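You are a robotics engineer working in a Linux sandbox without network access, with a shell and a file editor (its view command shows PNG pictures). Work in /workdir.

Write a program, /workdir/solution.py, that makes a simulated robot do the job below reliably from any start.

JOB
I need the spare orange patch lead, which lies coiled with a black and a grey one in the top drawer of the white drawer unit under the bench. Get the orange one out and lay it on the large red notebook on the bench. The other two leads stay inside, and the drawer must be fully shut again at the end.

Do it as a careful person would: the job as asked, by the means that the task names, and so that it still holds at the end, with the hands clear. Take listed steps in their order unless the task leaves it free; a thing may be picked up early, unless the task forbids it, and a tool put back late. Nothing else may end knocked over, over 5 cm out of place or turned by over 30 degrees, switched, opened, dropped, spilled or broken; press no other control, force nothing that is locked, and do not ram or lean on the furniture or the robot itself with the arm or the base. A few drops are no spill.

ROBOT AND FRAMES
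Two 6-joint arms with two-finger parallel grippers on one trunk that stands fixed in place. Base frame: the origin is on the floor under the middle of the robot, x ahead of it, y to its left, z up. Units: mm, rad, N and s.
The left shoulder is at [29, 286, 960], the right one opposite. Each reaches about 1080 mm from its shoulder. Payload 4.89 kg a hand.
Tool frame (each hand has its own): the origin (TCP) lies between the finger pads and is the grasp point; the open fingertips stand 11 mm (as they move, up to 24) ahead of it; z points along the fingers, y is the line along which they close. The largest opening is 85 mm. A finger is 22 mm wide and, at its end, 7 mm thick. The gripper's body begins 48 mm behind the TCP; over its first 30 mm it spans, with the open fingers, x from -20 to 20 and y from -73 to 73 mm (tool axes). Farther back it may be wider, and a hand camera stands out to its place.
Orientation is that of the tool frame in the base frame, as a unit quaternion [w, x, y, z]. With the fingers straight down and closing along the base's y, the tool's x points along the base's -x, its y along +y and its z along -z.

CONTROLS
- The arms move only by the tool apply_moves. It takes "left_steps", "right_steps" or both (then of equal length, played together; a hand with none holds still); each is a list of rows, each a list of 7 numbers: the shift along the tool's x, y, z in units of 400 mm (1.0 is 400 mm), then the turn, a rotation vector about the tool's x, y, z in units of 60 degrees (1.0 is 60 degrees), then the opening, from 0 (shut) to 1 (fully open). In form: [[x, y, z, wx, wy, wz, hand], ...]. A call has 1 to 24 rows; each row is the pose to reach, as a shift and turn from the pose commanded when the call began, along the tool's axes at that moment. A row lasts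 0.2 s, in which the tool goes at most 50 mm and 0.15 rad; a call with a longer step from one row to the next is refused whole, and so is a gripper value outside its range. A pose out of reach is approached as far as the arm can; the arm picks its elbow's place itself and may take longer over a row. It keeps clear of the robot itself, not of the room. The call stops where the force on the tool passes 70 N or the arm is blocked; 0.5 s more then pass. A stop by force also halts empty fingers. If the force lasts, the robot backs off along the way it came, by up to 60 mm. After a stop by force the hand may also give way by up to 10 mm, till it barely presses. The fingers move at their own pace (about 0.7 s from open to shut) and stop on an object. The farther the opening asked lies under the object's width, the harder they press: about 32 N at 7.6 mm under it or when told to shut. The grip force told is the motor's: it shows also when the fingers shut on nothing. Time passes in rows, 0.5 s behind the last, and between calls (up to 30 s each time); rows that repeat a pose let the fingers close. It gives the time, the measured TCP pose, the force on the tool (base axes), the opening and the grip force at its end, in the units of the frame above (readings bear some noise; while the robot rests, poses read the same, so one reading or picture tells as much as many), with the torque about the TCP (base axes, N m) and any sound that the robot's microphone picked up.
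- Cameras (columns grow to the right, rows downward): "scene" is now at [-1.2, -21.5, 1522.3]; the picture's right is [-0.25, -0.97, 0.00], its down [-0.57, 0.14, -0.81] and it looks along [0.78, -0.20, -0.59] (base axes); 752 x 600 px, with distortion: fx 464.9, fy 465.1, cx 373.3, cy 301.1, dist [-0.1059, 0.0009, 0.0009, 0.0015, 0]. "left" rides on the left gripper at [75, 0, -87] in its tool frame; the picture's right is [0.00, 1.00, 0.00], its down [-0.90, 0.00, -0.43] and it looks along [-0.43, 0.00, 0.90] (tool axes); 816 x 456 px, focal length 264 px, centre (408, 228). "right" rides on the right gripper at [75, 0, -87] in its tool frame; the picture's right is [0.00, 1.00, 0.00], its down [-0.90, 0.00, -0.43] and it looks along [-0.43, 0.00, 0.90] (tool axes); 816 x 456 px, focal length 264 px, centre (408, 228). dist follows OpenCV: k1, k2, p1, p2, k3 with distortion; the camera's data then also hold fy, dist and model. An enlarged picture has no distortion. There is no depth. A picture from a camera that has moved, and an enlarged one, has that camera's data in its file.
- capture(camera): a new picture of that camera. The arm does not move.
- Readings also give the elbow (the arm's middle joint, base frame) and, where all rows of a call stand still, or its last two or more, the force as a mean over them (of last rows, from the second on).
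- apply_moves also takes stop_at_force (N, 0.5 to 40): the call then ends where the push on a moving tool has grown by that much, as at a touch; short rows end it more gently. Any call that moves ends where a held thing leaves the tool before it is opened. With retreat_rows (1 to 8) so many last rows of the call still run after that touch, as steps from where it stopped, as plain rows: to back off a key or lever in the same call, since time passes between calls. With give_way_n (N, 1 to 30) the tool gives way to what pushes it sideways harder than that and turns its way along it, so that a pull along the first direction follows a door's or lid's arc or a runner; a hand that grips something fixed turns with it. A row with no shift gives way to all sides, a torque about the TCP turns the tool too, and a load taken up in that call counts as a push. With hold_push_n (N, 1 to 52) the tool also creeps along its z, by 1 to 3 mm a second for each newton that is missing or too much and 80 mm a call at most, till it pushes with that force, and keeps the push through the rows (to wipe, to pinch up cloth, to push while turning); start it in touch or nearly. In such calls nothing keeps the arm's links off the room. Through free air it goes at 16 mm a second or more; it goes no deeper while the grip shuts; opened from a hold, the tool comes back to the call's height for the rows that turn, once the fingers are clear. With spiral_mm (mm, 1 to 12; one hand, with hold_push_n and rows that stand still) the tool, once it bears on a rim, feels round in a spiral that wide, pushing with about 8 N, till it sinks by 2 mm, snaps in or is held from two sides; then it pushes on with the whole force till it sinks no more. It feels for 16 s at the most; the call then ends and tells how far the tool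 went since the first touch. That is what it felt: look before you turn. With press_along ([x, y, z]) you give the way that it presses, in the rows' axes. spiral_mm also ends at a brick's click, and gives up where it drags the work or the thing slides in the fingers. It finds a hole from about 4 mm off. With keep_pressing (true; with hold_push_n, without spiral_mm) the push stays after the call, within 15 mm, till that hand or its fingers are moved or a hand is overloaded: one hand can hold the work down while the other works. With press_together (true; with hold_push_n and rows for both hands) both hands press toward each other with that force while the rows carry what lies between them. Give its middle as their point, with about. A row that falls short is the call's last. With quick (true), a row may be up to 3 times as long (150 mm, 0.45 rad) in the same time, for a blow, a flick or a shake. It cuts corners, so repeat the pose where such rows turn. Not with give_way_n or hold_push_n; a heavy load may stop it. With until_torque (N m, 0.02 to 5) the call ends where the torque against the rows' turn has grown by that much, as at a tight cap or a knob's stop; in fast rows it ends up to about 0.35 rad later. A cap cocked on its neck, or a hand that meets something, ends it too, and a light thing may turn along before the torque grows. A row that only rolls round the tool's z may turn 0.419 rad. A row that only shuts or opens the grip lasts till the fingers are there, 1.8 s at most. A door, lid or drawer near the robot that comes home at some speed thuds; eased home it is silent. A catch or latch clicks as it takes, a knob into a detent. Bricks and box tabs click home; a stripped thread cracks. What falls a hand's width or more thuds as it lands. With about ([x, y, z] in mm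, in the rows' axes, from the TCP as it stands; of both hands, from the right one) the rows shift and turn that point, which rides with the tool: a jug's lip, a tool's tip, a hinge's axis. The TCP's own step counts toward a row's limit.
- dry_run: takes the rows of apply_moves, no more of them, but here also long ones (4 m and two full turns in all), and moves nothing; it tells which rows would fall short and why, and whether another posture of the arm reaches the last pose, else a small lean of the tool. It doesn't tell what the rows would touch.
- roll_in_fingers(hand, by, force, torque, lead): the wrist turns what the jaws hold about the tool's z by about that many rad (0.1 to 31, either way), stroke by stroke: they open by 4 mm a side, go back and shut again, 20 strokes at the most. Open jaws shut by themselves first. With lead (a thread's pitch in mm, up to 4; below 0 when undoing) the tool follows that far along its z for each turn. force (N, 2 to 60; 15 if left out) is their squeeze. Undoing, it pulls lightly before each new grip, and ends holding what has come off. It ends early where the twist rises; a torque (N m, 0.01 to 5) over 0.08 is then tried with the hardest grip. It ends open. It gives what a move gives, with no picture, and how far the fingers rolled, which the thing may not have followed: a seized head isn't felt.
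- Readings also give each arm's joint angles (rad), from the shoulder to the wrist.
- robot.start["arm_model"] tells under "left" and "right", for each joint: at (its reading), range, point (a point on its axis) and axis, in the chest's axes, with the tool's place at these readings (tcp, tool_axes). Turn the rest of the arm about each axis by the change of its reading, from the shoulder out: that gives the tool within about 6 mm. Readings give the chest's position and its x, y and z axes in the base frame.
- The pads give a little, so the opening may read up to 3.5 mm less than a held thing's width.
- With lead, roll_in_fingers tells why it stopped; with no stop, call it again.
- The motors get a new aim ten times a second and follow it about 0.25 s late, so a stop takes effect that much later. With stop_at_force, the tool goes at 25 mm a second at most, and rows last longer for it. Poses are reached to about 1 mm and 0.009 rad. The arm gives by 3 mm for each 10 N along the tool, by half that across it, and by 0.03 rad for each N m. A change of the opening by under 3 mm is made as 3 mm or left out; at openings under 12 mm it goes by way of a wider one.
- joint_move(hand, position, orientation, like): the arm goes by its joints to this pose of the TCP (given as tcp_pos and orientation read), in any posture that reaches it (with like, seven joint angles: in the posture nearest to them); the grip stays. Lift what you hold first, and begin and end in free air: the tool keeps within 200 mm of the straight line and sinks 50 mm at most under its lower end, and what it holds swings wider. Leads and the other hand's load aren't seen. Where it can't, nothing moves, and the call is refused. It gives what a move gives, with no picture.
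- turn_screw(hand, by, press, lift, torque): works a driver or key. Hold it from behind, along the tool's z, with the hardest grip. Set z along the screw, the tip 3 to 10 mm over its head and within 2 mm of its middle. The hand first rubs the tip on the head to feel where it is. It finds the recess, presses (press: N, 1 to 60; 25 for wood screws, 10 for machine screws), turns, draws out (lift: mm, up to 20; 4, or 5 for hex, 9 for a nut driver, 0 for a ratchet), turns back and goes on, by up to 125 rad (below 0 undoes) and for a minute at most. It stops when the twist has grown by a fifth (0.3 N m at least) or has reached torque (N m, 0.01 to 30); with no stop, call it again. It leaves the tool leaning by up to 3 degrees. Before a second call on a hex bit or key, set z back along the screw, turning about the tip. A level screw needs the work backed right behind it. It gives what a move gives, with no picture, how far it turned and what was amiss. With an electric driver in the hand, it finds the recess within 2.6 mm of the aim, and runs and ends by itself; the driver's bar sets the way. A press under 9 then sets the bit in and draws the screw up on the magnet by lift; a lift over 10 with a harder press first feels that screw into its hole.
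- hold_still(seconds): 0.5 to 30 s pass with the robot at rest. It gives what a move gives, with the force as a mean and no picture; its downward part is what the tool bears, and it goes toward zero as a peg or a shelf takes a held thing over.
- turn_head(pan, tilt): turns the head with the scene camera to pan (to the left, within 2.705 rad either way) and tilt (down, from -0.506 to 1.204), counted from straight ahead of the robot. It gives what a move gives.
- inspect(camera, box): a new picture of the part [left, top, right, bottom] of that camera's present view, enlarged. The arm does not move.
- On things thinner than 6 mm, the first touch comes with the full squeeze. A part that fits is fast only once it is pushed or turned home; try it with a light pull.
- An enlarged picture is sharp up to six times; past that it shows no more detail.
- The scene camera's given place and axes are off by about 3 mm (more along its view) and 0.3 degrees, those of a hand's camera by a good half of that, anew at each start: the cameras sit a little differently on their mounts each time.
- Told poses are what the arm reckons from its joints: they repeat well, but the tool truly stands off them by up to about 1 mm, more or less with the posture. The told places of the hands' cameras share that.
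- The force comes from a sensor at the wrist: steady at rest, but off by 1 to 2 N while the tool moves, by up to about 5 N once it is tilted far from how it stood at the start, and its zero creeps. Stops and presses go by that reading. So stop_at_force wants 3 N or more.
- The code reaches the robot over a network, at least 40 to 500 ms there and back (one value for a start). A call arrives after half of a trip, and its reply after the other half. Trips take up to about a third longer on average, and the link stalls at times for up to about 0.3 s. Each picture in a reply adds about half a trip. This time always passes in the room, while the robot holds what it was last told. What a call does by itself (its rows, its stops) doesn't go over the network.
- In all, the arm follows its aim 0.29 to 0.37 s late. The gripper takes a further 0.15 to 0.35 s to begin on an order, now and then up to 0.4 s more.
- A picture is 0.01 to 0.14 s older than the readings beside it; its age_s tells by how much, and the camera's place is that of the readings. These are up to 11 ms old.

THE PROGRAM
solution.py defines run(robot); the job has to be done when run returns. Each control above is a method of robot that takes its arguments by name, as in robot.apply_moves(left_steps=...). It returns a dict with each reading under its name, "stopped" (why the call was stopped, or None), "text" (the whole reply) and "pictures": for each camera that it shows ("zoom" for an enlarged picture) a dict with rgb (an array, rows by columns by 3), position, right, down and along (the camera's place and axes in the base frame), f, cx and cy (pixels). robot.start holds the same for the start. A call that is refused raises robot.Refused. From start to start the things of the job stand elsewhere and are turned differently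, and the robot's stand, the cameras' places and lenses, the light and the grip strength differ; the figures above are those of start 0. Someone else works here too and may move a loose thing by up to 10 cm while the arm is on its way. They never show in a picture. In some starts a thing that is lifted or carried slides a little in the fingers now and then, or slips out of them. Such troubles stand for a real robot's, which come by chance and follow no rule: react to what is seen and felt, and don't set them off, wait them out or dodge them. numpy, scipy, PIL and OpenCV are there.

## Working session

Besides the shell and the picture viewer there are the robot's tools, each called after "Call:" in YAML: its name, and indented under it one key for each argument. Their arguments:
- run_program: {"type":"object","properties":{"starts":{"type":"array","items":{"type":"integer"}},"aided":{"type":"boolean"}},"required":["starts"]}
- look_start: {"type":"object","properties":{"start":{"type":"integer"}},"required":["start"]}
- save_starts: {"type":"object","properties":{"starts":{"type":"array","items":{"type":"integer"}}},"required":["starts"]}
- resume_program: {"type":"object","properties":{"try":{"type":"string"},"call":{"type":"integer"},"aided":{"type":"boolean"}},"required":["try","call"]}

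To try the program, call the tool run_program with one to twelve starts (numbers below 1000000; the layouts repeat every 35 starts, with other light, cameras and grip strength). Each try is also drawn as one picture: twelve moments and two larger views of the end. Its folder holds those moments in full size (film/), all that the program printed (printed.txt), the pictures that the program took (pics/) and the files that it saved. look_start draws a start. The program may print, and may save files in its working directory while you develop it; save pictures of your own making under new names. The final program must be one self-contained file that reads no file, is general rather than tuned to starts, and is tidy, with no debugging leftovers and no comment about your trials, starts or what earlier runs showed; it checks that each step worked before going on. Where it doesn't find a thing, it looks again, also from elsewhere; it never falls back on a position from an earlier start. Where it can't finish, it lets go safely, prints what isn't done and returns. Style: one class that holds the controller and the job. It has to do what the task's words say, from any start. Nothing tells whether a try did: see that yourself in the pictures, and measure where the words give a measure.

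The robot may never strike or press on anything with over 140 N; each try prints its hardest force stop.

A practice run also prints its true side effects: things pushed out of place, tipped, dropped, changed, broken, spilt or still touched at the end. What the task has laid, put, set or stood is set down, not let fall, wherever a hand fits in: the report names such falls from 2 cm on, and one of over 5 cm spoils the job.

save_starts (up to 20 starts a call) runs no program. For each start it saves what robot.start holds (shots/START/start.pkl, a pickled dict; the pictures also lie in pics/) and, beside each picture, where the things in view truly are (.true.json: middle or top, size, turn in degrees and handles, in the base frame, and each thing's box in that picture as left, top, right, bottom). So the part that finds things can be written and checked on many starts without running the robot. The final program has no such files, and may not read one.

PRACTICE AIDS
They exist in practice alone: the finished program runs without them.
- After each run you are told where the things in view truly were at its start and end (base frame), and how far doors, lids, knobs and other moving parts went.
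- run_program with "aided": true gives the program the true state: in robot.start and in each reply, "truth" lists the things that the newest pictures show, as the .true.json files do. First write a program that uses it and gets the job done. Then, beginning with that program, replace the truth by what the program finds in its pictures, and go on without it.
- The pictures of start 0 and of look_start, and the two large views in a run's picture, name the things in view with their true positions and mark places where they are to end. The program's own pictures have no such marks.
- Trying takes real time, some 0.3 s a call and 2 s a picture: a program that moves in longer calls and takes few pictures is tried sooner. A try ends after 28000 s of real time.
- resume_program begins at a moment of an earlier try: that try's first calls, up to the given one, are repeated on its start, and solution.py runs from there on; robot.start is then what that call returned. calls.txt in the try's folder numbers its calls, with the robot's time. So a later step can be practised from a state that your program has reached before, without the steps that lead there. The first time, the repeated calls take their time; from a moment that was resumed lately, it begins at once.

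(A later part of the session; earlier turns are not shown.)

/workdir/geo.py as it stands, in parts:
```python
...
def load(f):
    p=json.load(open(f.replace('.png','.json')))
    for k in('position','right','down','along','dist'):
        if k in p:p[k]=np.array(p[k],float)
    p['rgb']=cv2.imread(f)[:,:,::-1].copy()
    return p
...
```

Call:
run_program:
  starts: [20,21,22,23,24,25,26,27,28,29,30,31]

```text
start 20: the program ran to its end; ended at 161 s after 97 calls; force stops 0; side effects: none; picture: runs/024_start20/film.png
truly, at the start (base frame, mm): notebook middle [891.0, 67.0, 766.0], turned -138.0 degrees; top pedestal drawer middle [1056.0, -120.0, 503.0], slid to 0.0 (shut 0.0, open 455.0)
truly, at the end (base frame, mm): coiled patch lead middle [891.0, 66.0, 782.0], turned 102.0 degrees; notebook middle [891.0, 67.0, 766.0], turned -138.0 degrees; top pedestal drawer middle [1056.0, -120.0, 503.0], slid to -0.0 (shut 0.0, open 455.0)
truly, parts that move: top pedestal drawer slides from 0 (shut) to 455 (open) mm: 0 at the start, 0 to 381 on the way, -0 at the end; middle pedestal drawer slides from 0 (shut) to 455 (open) mm: 0 at the start, 0 to 0 on the way, 0 at the end; ink pad lid turns from 0 (shut) to 115 (open) degrees: -0 at the start, -0 to -0 on the way, -0 at the end; pick tin lid turns from 0 (shut) to 115 (open) degrees: -0 at the start, -0 to -0 on the way, -0 at the end; depth knob turns from 0 (shut) to 300 (open) degrees: 127 at the start, 127 to 127 on the way, 127 at the end; rate knob turns from 0 (shut) to 300 (open) degrees: 90 at the start, 90 to 90 on the way, 90 at the end; chorus pedal footswitch slides from 0 (shut) to 4 (open) mm: -0 at the start, -0 to -0 on the way, -0 at the end
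Done: the orange lead lies on the red notebook and the drawer is shut.

start 21: the program ran to its end; ended at 137 s after 96 calls; force stops 0; side effects: none; picture: runs/024_start21/film.png
truly, at the start (base frame, mm): notebook middle [999.0, 91.0, 766.0], turned 98.0 degrees; top pedestal drawer middle [1156.0, -20.0, 503.0], slid to 0.0 (shut 0.0, open 455.0)
truly, at the end (base frame, mm): coiled patch lead middle [998.0, 95.0, 782.0], turned 78.0 degrees; notebook middle [999.0, 91.0, 766.0], turned 98.0 degrees; top pedestal drawer middle [1156.0, -20.0, 503.0], slid to -0.0 (shut 0.0, open 455.0)
truly, parts that move: top pedestal drawer slides from 0 (shut) to 455 (open) mm: 0 at the start, 0 to 455 on the way, -0 at the end; middle pedestal drawer slides from 0 (shut) to 455 (open) mm: 0 at the start, 0 to 0 on the way, 0 at the end; ink pad lid turns from 0 (shut) to 115 (open) degrees: -0 at the start, -0 to -0 on the way, -0 at the end; rate knob turns from 0 (shut) to 300 (open) degrees: 90 at the start, 90 to 90 on the way, 90 at the end; pick tin lid turns from 0 (shut) to 115 (open) degrees: -0 at the start, -0 to -0 on the way, -0 at the end; depth knob turns from 0 (shut) to 300 (open) degrees: 127 at the start, 127 to 127 on the way, 127 at the end; chorus pedal footswitch slides from 0 (shut) to 4 (open) mm: -0 at the start, -0 to -0 on the way, -0 at the end
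Done: the orange lead lies on the red notebook and the drawer is shut.

start 22: the program ran to its end; ended at 237 s after 153 calls; force stops 0; side effects: none; picture: runs/024_start22/film.png
truly, at the start (base frame, mm): notebook middle [961.0, -23.0, 766.0], turned -35.0 degrees; top pedestal drawer middle [1106.0, -70.0, 503.0], slid to 0.0 (shut 0.0, open 455.0)
truly, at the end (base frame, mm): coiled patch lead middle [965.0, -22.0, 782.0], turned 103.0 degrees; notebook middle [961.0, -23.0, 766.0], turned -35.0 degrees; top pedestal drawer middle [1106.0, -70.0, 503.0], slid to -0.0 (shut 0.0, open 455.0)
truly, parts that move: top pedestal drawer slides from 0 (shut) to 455 (open) mm: 0 at the start, 0 to 433.3 on the way, -0 at the end; middle pedestal drawer slides from 0 (shut) to 455 (open) mm: 0 at the start, 0 to 0 on the way, 0 at the end; ink pad lid turns from 0 (shut) to 115 (open) degrees: -0 at the start, -0 to -0 on the way, -0 at the end; depth knob turns from 0 (shut) to 300 (open) degrees: 127 at the start, 127 to 127 on the way, 127 at the end; rate knob turns from 0 (shut) to 300 (open) degrees: 90 at the start, 90 to 90 on the way, 90 at the end; pick tin lid turns from 0 (shut) to 115 (open) degrees: -0 at the start, -0 to -0 on the way, -0 at the end
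Trying again: the orange lead did not come up with the fingers.
Trying again: stopped in row 4 (right hand): the held thing left the tool; the commanded pose is now the measured one.
Done: the orange lead lies on the red notebook and the drawer is shut.

start 23: the program ran to its end; ended at 165 s after 97 calls; force stops 0; side effects: none; picture: runs/024_start23/film.png
truly, at the start (base frame, mm): notebook middle [898.0, -172.0, 766.0], turned -155.0 degrees; top pedestal drawer middle [1056.0, -120.0, 503.0], slid to 0.0 (shut 0.0, open 455.0)
truly, at the end (base frame, mm): coiled patch lead middle [894.0, -175.0, 782.0], turned 164.0 degrees; notebook middle [898.0, -172.0, 766.0], turned -155.0 degrees; top pedestal drawer middle [1056.0, -120.0, 503.0], slid to -0.0 (shut 0.0, open 455.0)
truly, parts that move: top pedestal drawer slides from 0 (shut) to 455 (open) mm: 0 at the start, 0 to 382.1 on the way, -0 at the end; middle pedestal drawer slides from 0 (shut) to 455 (open) mm: 0 at the start, 0 to 0 on the way, 0 at the end; ink pad lid turns from 0 (shut) to 115 (open) degrees: -0 at the start, -0 to -0 on the way, -0 at the end
Done: the orange lead lies on the red notebook and the drawer is shut.

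start 24: the program ran to its end; ended at 144 s after 97 calls; force stops 0; side effects: none; picture: runs/024_start24/film.png
truly, at the start (base frame, mm): notebook middle [950.0, 32.0, 766.0], turned 112.0 degrees; top pedestal drawer middle [1106.0, -120.0, 503.0], slid to 0.0 (shut 0.0, open 455.0)
truly, at the end (base frame, mm): coiled patch lead middle [954.0, 41.0, 782.0], turned -177.0 degrees; notebook middle [950.0, 32.0, 766.0], turned 112.0 degrees; top pedestal drawer middle [1106.0, -120.0, 503.0], slid to -0.0 (shut 0.0, open 455.0)
truly, parts that move: top pedestal drawer slides from 0 (shut) to 455 (open) mm: 0 at the start, 0 to 430.5 on the way, -0 at the end; middle pedestal drawer slides from 0 (shut) to 455 (open) mm: 0 at the start, 0 to 0 on the way, 0 at the end; ink pad lid turns from 0 (shut) to 115 (open) degrees: -0 at the start, -0 to -0 on the way, -0 at the end; depth knob turns from 0 (shut) to 300 (open) degrees: 127 at the start, 127 to 127 on the way, 127 at the end; pick tin lid turns from 0 (shut) to 115 (open) degrees: -0 at the start, -0 to -0 on the way, -0 at the end; rate knob turns from 0 (shut) to 300 (open) degrees: 90 at the start, 90 to 90 on the way, 90 at the end; chorus pedal footswitch slides from 0 (shut) to 4 (open) mm: -0 at the start, -0 to -0 on the way, -0 at the end
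Done: the orange lead lies on the red notebook and the drawer is shut.

start 25: the program ran to its end; ended at 140 s after 97 calls; force stops 0; side effects: none; picture: runs/024_start25/film.png
truly, at the start (base frame, mm): notebook middle [1001.0, -14.0, 766.0], turned 179.0 degrees; top pedestal drawer middle [1106.0, -70.0, 503.0], slid to 0.0 (shut 0.0, open 455.0)
truly, at the end (base frame, mm): coiled patch lead middle [1003.0, -16.0, 782.0], turned 9.0 degrees; notebook middle [1001.0, -14.0, 766.0], turned 179.0 degrees; top pedestal drawer middle [1106.0, -70.0, 503.0], slid to 0.0 (shut 0.0, open 455.0)
truly, parts that move: top pedestal drawer slides from 0 (shut) to 455 (open) mm: 0 at the start, 0 to 432 on the way, 0 at the end; middle pedestal drawer slides from 0 (shut) to 455 (open) mm: 0 at the start, 0 to 0 on the way, 0 at the end; ink pad lid turns from 0 (shut) to 115 (open) degrees: -0 at the start, -0 to -0 on the way, -0 at the end; pick tin lid turns from 0 (shut) to 115 (open) degrees: -0 at the start, -0 to -0 on the way, -0 at the end; chorus pedal footswitch slides from 0 (shut) to 4 (open) mm: -0 at the start, -0 to -0 on the way, -0 at the end; depth knob turns from 0 (shut) to 300 (open) degrees: 127 at the start, 127 to 127 on the way, 127 at the end; rate knob turns from 0 (shut) to 300 (open) degrees: 90 at the start, 90 to 90 on the way, 90 at the end
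Done: the orange lead lies on the red notebook and the drawer is shut.

start 26: the program ran to its end; ended at 139 s after 98 calls; force stops 0; side effects: none; picture: runs/024_start26/film.png
truly, at the start (base frame, mm): notebook middle [938.0, 121.0, 766.0], turned 31.0 degrees; top pedestal drawer middle [1106.0, -70.0, 503.0], slid to 0.0 (shut 0.0, open 455.0)
truly, at the end (base frame, mm): coiled patch lead middle [943.0, 121.0, 782.0], turned -30.0 degrees; notebook middle [938.0, 121.0, 766.0], turned 31.0 degrees; top pedestal drawer middle [1106.0, -70.0, 503.0], slid to -0.0 (shut 0.0, open 455.0)
truly, parts that move: top pedestal drawer slides from 0 (shut) to 455 (open) mm: 0 at the start, 0 to 429.8 on the way, -0 at the end; middle pedestal drawer slides from 0 (shut) to 455 (open) mm: 0 at the start, 0 to 0 on the way, 0 at the end; ink pad lid turns from 0 (shut) to 115 (open) degrees: -0 at the start, -0 to -0 on the way, -0 at the end; pick tin lid turns from 0 (shut) to 115 (open) degrees: -0 at the start, -0 to -0 on the way, -0 at the end; chorus pedal footswitch slides from 0 (shut) to 4 (open) mm: -0 at the start, -0 to -0 on the way, -0 at the end; depth knob turns from 0 (shut) to 300 (open) degrees: 127 at the start, 127 to 127 on the way, 127 at the end; rate knob turns from 0 (shut) to 300 (open) degrees: 90 at the start, 90 to 90 on the way, 90 at the end
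Done: the orange lead lies on the red notebook and the drawer is shut.

start 27: the program ran to its end; ended at 136 s after 97 calls; force stops 0; side effects: none; picture: runs/024_start27/film.png
truly, at the start (base frame, mm): notebook middle [905.0, -167.0, 766.0], turned 116.0 degrees; top pedestal drawer middle [1056.0, -20.0, 503.0], slid to 0.0 (shut 0.0, open 455.0)
truly, at the end (base frame, mm): coiled patch lead middle [910.0, -164.0, 782.0], turned -90.0 degrees; notebook middle [905.0, -167.0, 766.0], turned 116.0 degrees; top pedestal drawer middle [1056.0, -20.0, 503.0], slid to 0.0 (shut 0.0, open 455.0)
truly, parts that move: top pedestal drawer slides from 0 (shut) to 455 (open) mm: 0 at the start, 0 to 384.2 on the way, 0 at the end; middle pedestal drawer slides from 0 (shut) to 455 (open) mm: 0 at the start, 0 to 0 on the way, 0 at the end; ink pad lid turns from 0 (shut) to 115 (open) degrees: -0 at the start, -0 to -0 on the way, -0 at the end
Done: the orange lead lies on the red notebook and the drawer is shut.

start 28: the program ran to its end; ended at 245 s after 158 calls; force stops 0; side effects: none; picture: runs/024_start28/film.png
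truly, at the start (base frame, mm): notebook middle [929.0, 10.0, 766.0], turned 168.0 degrees; top pedestal drawer middle [1106.0, -70.0, 503.0], slid to 0.0 (shut 0.0, open 455.0)
truly, at the end (base frame, mm): coiled patch lead middle [924.0, 5.0, 782.0], turned -66.0 degrees; notebook middle [929.0, 10.0, 766.0], turned 168.0 degrees; top pedestal drawer middle [1106.0, -70.0, 503.0], slid to -0.0 (shut 0.0, open 455.0)
truly, parts that move: top pedestal drawer slides from 0 (shut) to 455 (open) mm: 0 at the start, 0 to 435.1 on the way, -0 at the end; middle pedestal drawer slides from 0 (shut) to 455 (open) mm: 0 at the start, 0 to 0 on the way, 0 at the end; ink pad lid turns from 0 (shut) to 115 (open) degrees: -0 at the start, -0 to -0 on the way, -0 at the end; pick tin lid turns from 0 (shut) to 115 (open) degrees: -0 at the start, -0 to -0 on the way, -0 at the end; chorus pedal footswitch slides from 0 (shut) to 4 (open) mm: -0 at the start, -0 to -0 on the way, -0 at the end; depth knob turns from 0 (shut) to 300 (open) degrees: 127 at the start, 127 to 127 on the way, 127 at the end; rate knob turns from 0 (shut) to 300 (open) degrees: 90 at the start, 90 to 90 on the way, 90 at the end
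Trying again: stopped in row 16 (left hand): the held thing left the tool; the commanded pose is now the measured one.
Trying again: stopped in row 14 (left hand): the held thing left the tool; the commanded pose is now the measured one.
Done: the orange lead lies on the red notebook and the drawer is shut.

start 29: the program ran to its end; ended at 152 s after 98 calls; force stops 0; side effects: none; picture: runs/024_start29/film.png
truly, at the start (base frame, mm): notebook middle [989.0, -80.0, 766.0], turned 7.0 degrees; top pedestal drawer middle [1106.0, -20.0, 503.0], slid to 0.0 (shut 0.0, open 455.0)
truly, at the end (base frame, mm): coiled patch lead middle [991.0, -80.0, 782.0], turned -160.0 degrees; notebook middle [989.0, -80.0, 766.0], turned 7.0 degrees; top pedestal drawer middle [1106.0, -20.0, 503.0], slid to -0.0 (shut 0.0, open 455.0)
truly, parts that move: top pedestal drawer slides from 0 (shut) to 455 (open) mm: 0 at the start, 0 to 433.3 on the way, -0 at the end; middle pedestal drawer slides from 0 (shut) to 455 (open) mm: 0 at the start, 0 to 0 on the way, 0 at the end; ink pad lid turns from 0 (shut) to 115 (open) degrees: -0 at the start, -0 to -0 on the way, -0 at the end; depth knob turns from 0 (shut) to 300 (open) degrees: 127 at the start, 127 to 127 on the way, 127 at the end
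Done: the orange lead lies on the red notebook and the drawer is shut.

start 30: the program ran to its end; ended at 157 s after 97 calls; force stops 0; side effects: none; picture: runs/024_start30/film.png
truly, at the start (base frame, mm): notebook middle [992.0, 50.0, 766.0], turned 142.0 degrees; top pedestal drawer middle [1156.0, -20.0, 503.0], slid to 0.0 (shut 0.0, open 455.0)
truly, at the end (base frame, mm): coiled patch lead middle [990.0, 55.0, 782.0], turned -132.0 degrees; notebook middle [992.0, 50.0, 766.0], turned 142.0 degrees; top pedestal drawer middle [1156.0, -20.0, 503.0], slid to -0.0 (shut 0.0, open 455.0)
truly, parts that move: top pedestal drawer slides from 0 (shut) to 455 (open) mm: 0 at the start, 0 to 455 on the way, -0 at the end; middle pedestal drawer slides from 0 (shut) to 455 (open) mm: 0 at the start, 0 to 0 on the way, 0 at the end; ink pad lid turns from 0 (shut) to 115 (open) degrees: -0 at the start, -0 to -0 on the way, -0 at the end; depth knob turns from 0 (shut) to 300 (open) degrees: 127 at the start, 127 to 127 on the way, 127 at the end; rate knob turns from 0 (shut) to 300 (open) degrees: 90 at the start, 90 to 90 on the way, 90 at the end; chorus pedal footswitch slides from 0 (shut) to 4 (open) mm: -0 at the start, -0 to -0 on the way, -0 at the end; pick tin lid turns from 0 (shut) to 115 (open) degrees: -0 at the start, -0 to -0 on the way, -0 at the end
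Done: the orange lead lies on the red notebook and the drawer is shut.

start 31: the program ran to its end; ended at 185 s after 96 calls; force stops 0; side effects: none; picture: runs/024_start31/film.png
truly, at the start (base frame, mm): notebook middle [961.0, 45.0, 766.0], turned -94.0 degrees; top pedestal drawer middle [1106.0, -70.0, 503.0], slid to 0.0 (shut 0.0, open 455.0)
truly, at the end (base frame, mm): coiled patch lead middle [964.0, 46.0, 782.0], turned 176.0 degrees; notebook middle [961.0, 45.0, 766.0], turned -94.0 degrees; top pedestal drawer middle [1106.0, -70.0, 503.0], slid to 0.0 (shut 0.0, open 455.0)
truly, parts that move: top pedestal drawer slides from 0 (shut) to 455 (open) mm: 0 at the start, 0 to 437.3 on the way, 0 at the end; middle pedestal drawer slides from 0 (shut) to 455 (open) mm: 0 at the start, 0 to 0 on the way, 0 at the end; ink pad lid turns from 0 (shut) to 115 (open) degrees: -0 at the start, -0 to -0 on the way, -0 at the end; pick tin lid turns from 0 (shut) to 115 (open) degrees: -0 at the start, -0 to -0 on the way, -0 at the end; chorus pedal footswitch slides from 0 (shut) to 4 (open) mm: -0 at the start, -0 to -0 on the way, -0 at the end; depth knob turns from 0 (shut) to 300 (open) degrees: 127 at the start, 127 to 127 on the way, 127 at the end; rate knob turns from 0 (shut) to 300 (open) degrees: 90 at the start, 90 to 90 on the way, 90 at the end
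Done: the orange lead lies on the red notebook and the drawer is shut.
```

View /workdir/runs/024_start28/film.png

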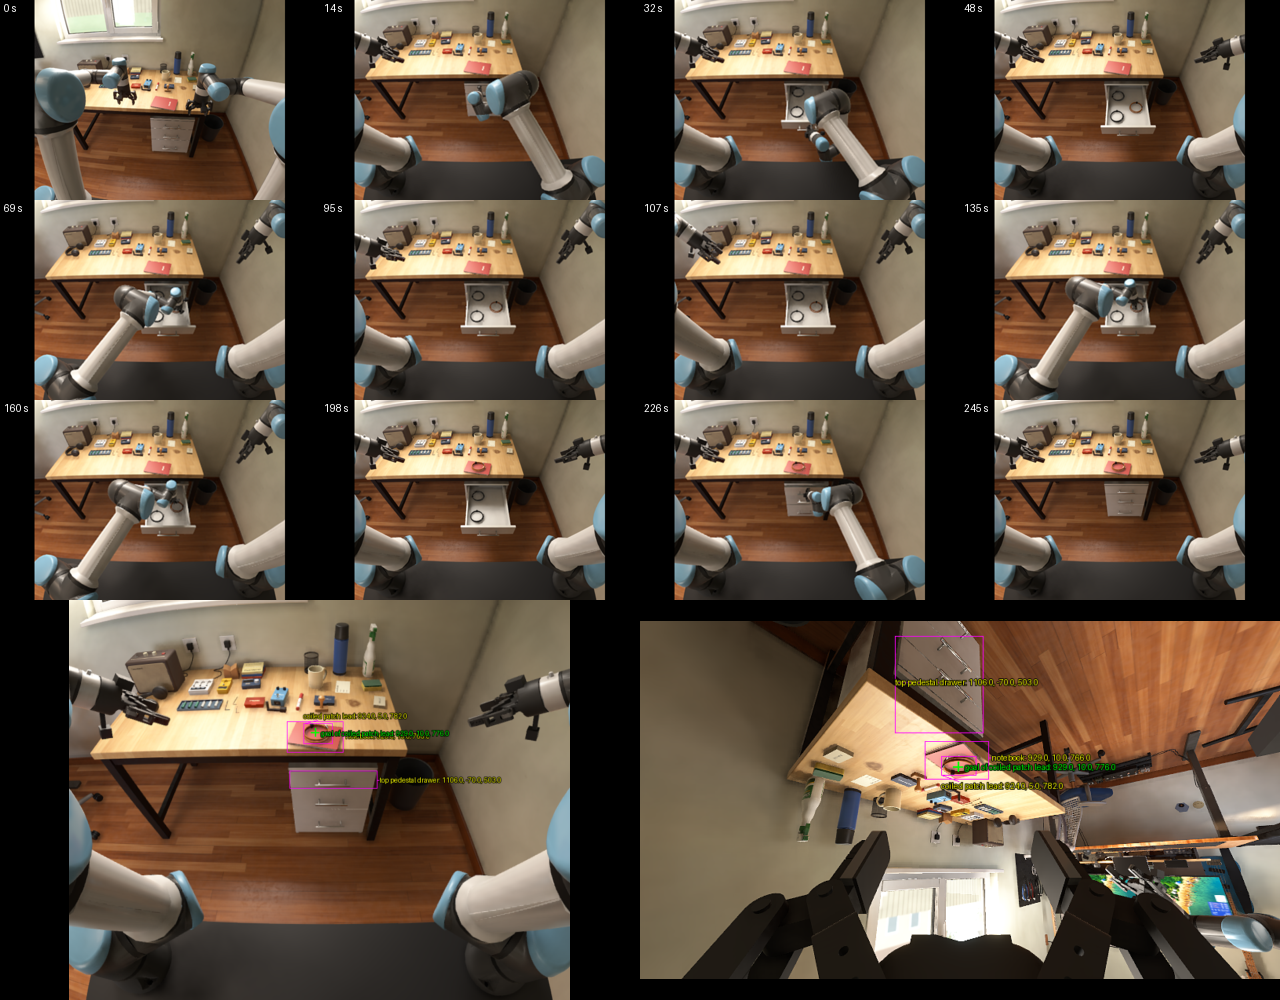

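View /workdir/runs/024_start22/film.png

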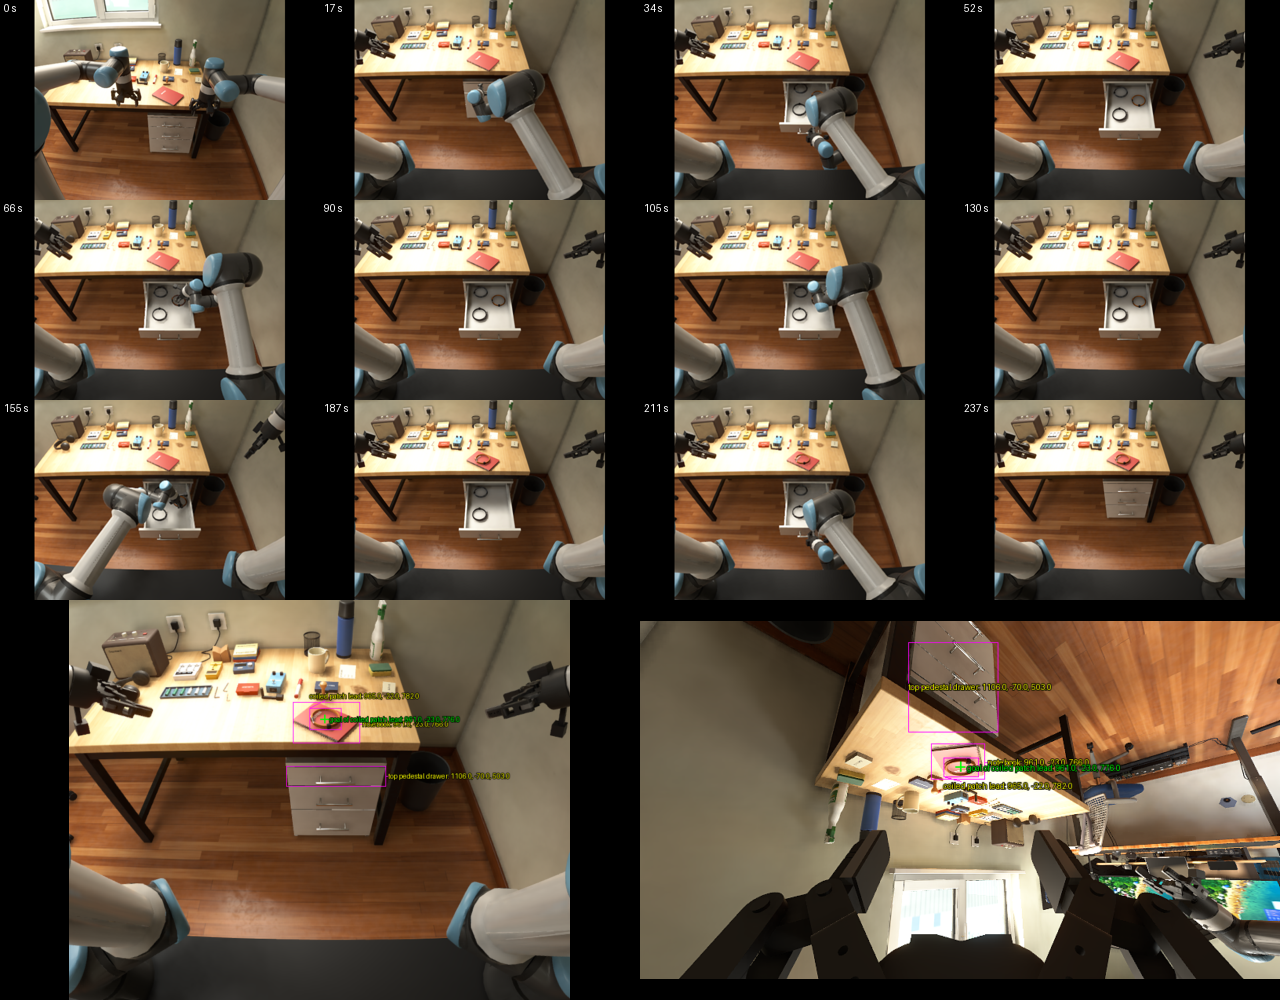

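Call:
run_program:
  starts: [32,33,34]

```text
start 32: the program ran to its end; ended at 220 s after 127 calls; force stops 0; side effects: none; picture: runs/025_start32/film.png
truly, at the start (base frame, mm): notebook middle [949.0, -130.0, 766.0], turned 149.0 degrees; top pedestal drawer middle [1106.0, -70.0, 503.0], slid to 0.0 (shut 0.0, open 455.0)
truly, at the end (base frame, mm): coiled patch lead middle [948.0, -128.0, 782.0], turned -109.0 degrees; notebook middle [949.0, -130.0, 766.0], turned 149.0 degrees; top pedestal drawer middle [1106.0, -70.0, 503.0], slid to 0.0 (shut 0.0, open 455.0)
truly, parts that move: top pedestal drawer slides from 0 (shut) to 455 (open) mm: 0 at the start, 0 to 433 on the way, 0 at the end; middle pedestal drawer slides from 0 (shut) to 455 (open) mm: 0 at the start, 0 to 0 on the way, 0 at the end; ink pad lid turns from 0 (shut) to 115 (open) degrees: -0 at the start, -0 to -0 on the way, -0 at the end; depth knob turns from 0 (shut) to 300 (open) degrees: 127 at the start, 127 to 127 on the way, 127 at the end
Trying again: the orange lead slipped out of the fingers.
Done: the orange lead lies on the red notebook and the drawer is shut.

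start 33: the program ran to its end; ended at 182 s after 127 calls; force stops 0; side effects: none; picture: runs/025_start33/film.png
truly, at the start (base frame, mm): notebook middle [922.0, -121.0, 766.0], turned -20.0 degrees; top pedestal drawer middle [1056.0, -70.0, 503.0], slid to 0.0 (shut 0.0, open 455.0); string winder middle [1073.0, 198.0, 785.0], turned -97.0 degrees
truly, at the end (base frame, mm): coiled patch lead middle [927.0, -125.0, 782.0], turned -51.0 degrees; notebook middle [922.0, -121.0, 766.0], turned -20.0 degrees; top pedestal drawer middle [1056.0, -70.0, 503.0], slid to -0.0 (shut 0.0, open 455.0)
truly, parts that move: top pedestal drawer slides from 0 (shut) to 455 (open) mm: 0 at the start, 0 to 380.7 on the way, -0 at the end; middle pedestal drawer slides from 0 (shut) to 455 (open) mm: 0 at the start, 0 to 0 on the way, 0 at the end; ink pad lid turns from 0 (shut) to 115 (open) degrees: -0 at the start, -0 to -0 on the way, -0 at the end
Trying again: stopped in row 6 (right hand): the held thing left the tool; the commanded pose is now the measured one.
Done: the orange lead lies on the red notebook and the drawer is shut.

start 34: the program ran to its end; ended at 159 s after 98 calls; force stops 0; side effects: none; picture: runs/025_start34/film.png
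truly, at the start (base frame, mm): notebook middle [1012.0, -45.0, 766.0], turned -122.0 degrees; top pedestal drawer middle [1156.0, -70.0, 503.0], slid to 0.0 (shut 0.0, open 455.0)
truly, at the end (base frame, mm): coiled patch lead middle [1007.0, -53.0, 782.0], turned -93.0 degrees; notebook middle [1012.0, -45.0, 766.0], turned -122.0 degrees; top pedestal drawer middle [1156.0, -70.0, 503.0], slid to -0.0 (shut 0.0, open 455.0)
truly, parts that move: top pedestal drawer slides from 0 (shut) to 455 (open) mm: 0 at the start, 0 to 455 on the way, -0 at the end; middle pedestal drawer slides from 0 (shut) to 455 (open) mm: 0 at the start, 0 to 0 on the way, 0 at the end; ink pad lid turns from 0 (shut) to 115 (open) degrees: -0 at the start, -0 to -0 on the way, -0 at the end; pick tin lid turns from 0 (shut) to 115 (open) degrees: -0 at the start, -0 to -0 on the way, -0 at the end; chorus pedal footswitch slides from 0 (shut) to 4 (open) mm: -0 at the start, -0 to -0 on the way, -0 at the end; depth knob turns from 0 (shut) to 300 (open) degrees: 127 at the start, 127 to 127 on the way, 127 at the end; rate knob turns from 0 (shut) to 300 (open) degrees: 90 at the start, 90 to 90 on the way, 90 at the end
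Done: the orange lead lies on the red notebook and the drawer is shut.
```

```bash
cd /workdir && python - <<'EOF'
import glob,json,numpy as np
from PIL import Image,ImageDraw
def crop(f,label):
    j=json.load(open(f[:-4]+'.json'))
    im=Image.open(f).convert('RGB')
    A=np.array([j['right'],j['down'],j['along']]); p=A@(np.array([800,-60,600.])-j['position'])
    fx=j.get('f',j.get('fx'))
    u,v=j['cx']+fx*p[0]/p[2], j['cy']+fx*p[1]/p[2]
    c=im.crop((int(u-110),int(v-125),int(u+110),int(v+125)))
    ImageDraw.Draw(c).text((3,236),label,fill=(255,255,0))
    return c
T=[]
for s in range(20,35):
    d=glob.glob(f'runs/02[45]_start{s}')[0]
    S=sorted(glob.glob(d+'/pics/*_scene.png'))
    T+=[crop(S[-3],f'{s} before shut'),crop(S[-1],f'{s} end')]
for s in (32,33):
    S=sorted(glob.glob(f'runs/025_start{s}/pics/*_scene.png'))
    T+=[crop(S[4],f'{s} opened'),crop(S[6],f'{s} after slip')]
W=8
M=Image.new('RGB',(220*W,250*((len(T)+W-1)//W)))
for i,t in enumerate(T): M.paste(t,(220*(i%W),250*(i//W)))
M.save('tmp/final_check.png')
EOF
md5sum solution.py runs/024_start20/solution.py runs/025_start34/solution.py
```

```text
d32292f1ac8cc4c3b028972b095d596f  solution.py
d32292f1ac8cc4c3b028972b095d596f  runs/024_start20/solution.py
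d32292f1ac8cc4c3b028972b095d596f  runs/025_start34/solution.py
```

View /workdir/tmp/final_check.png

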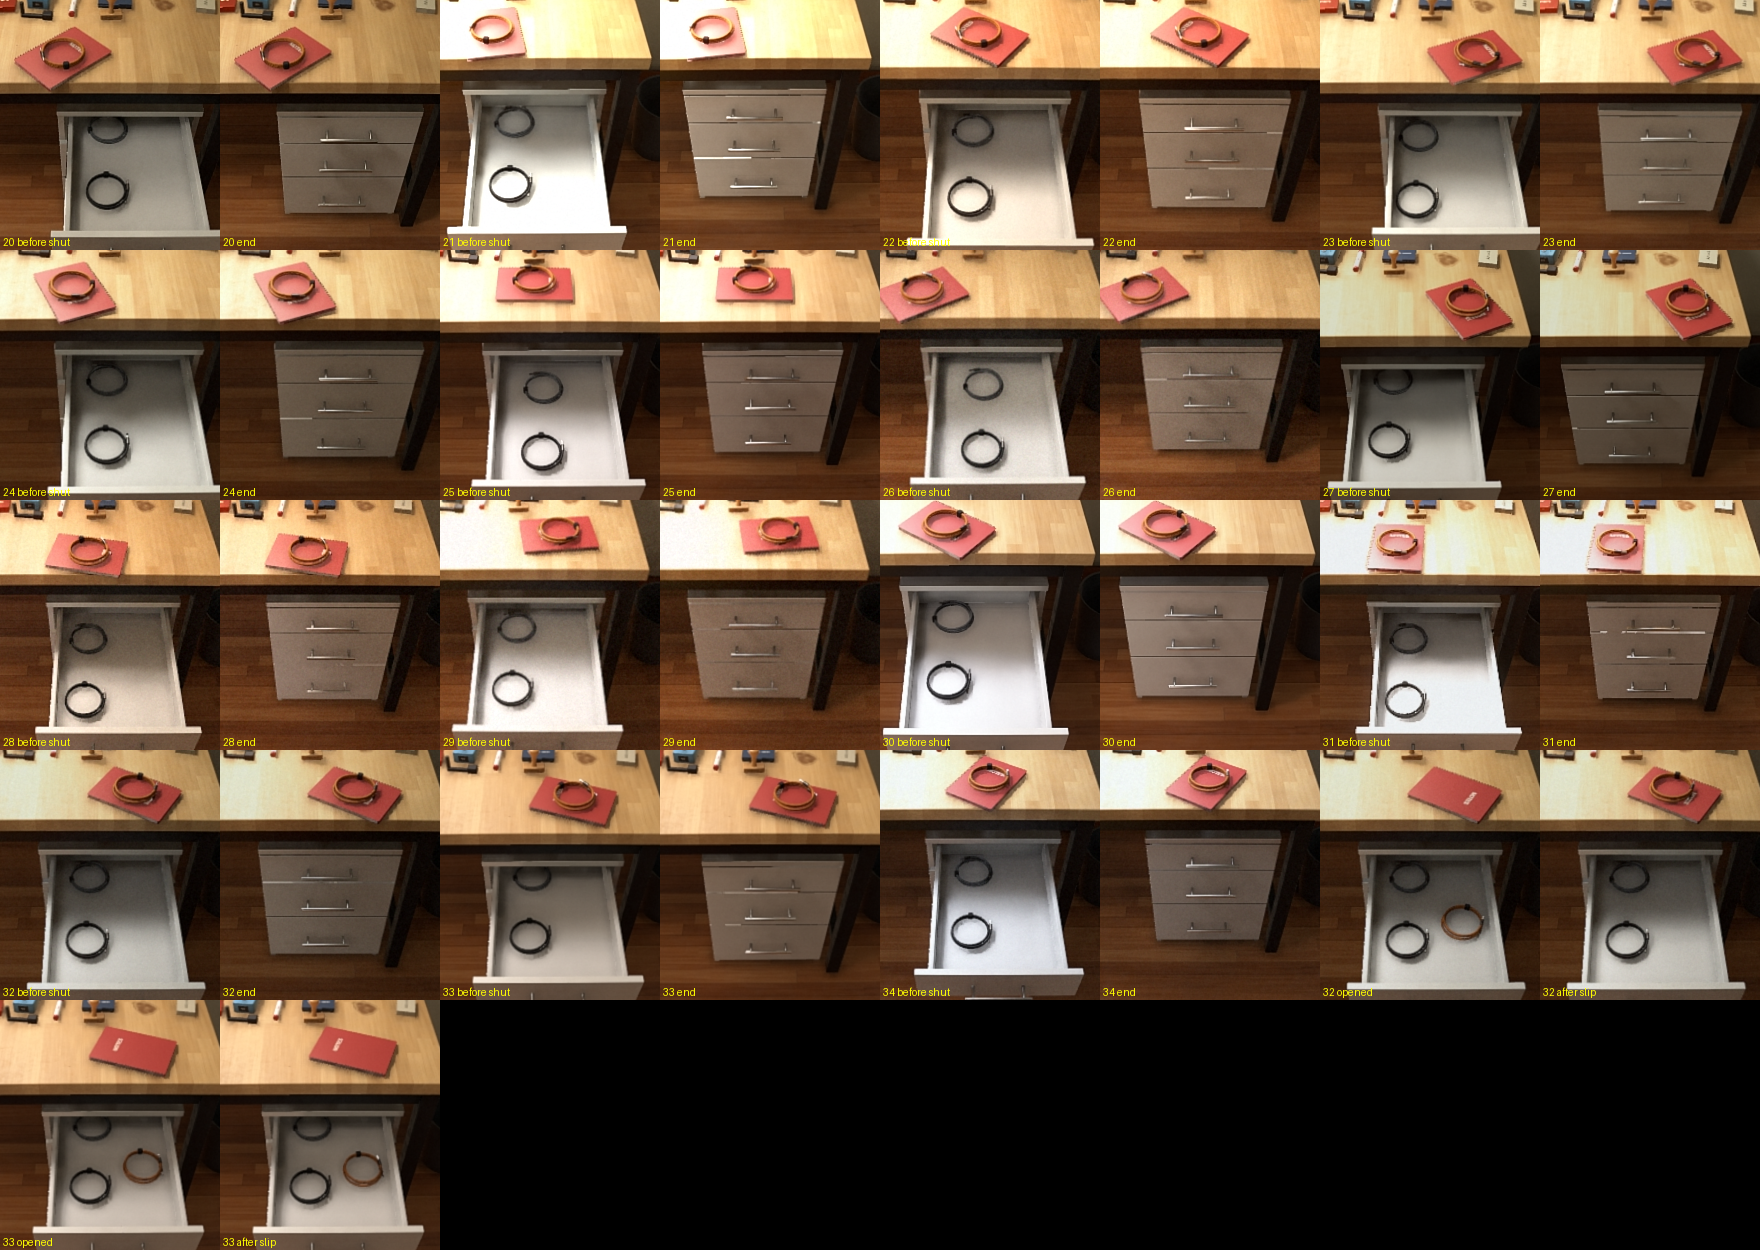

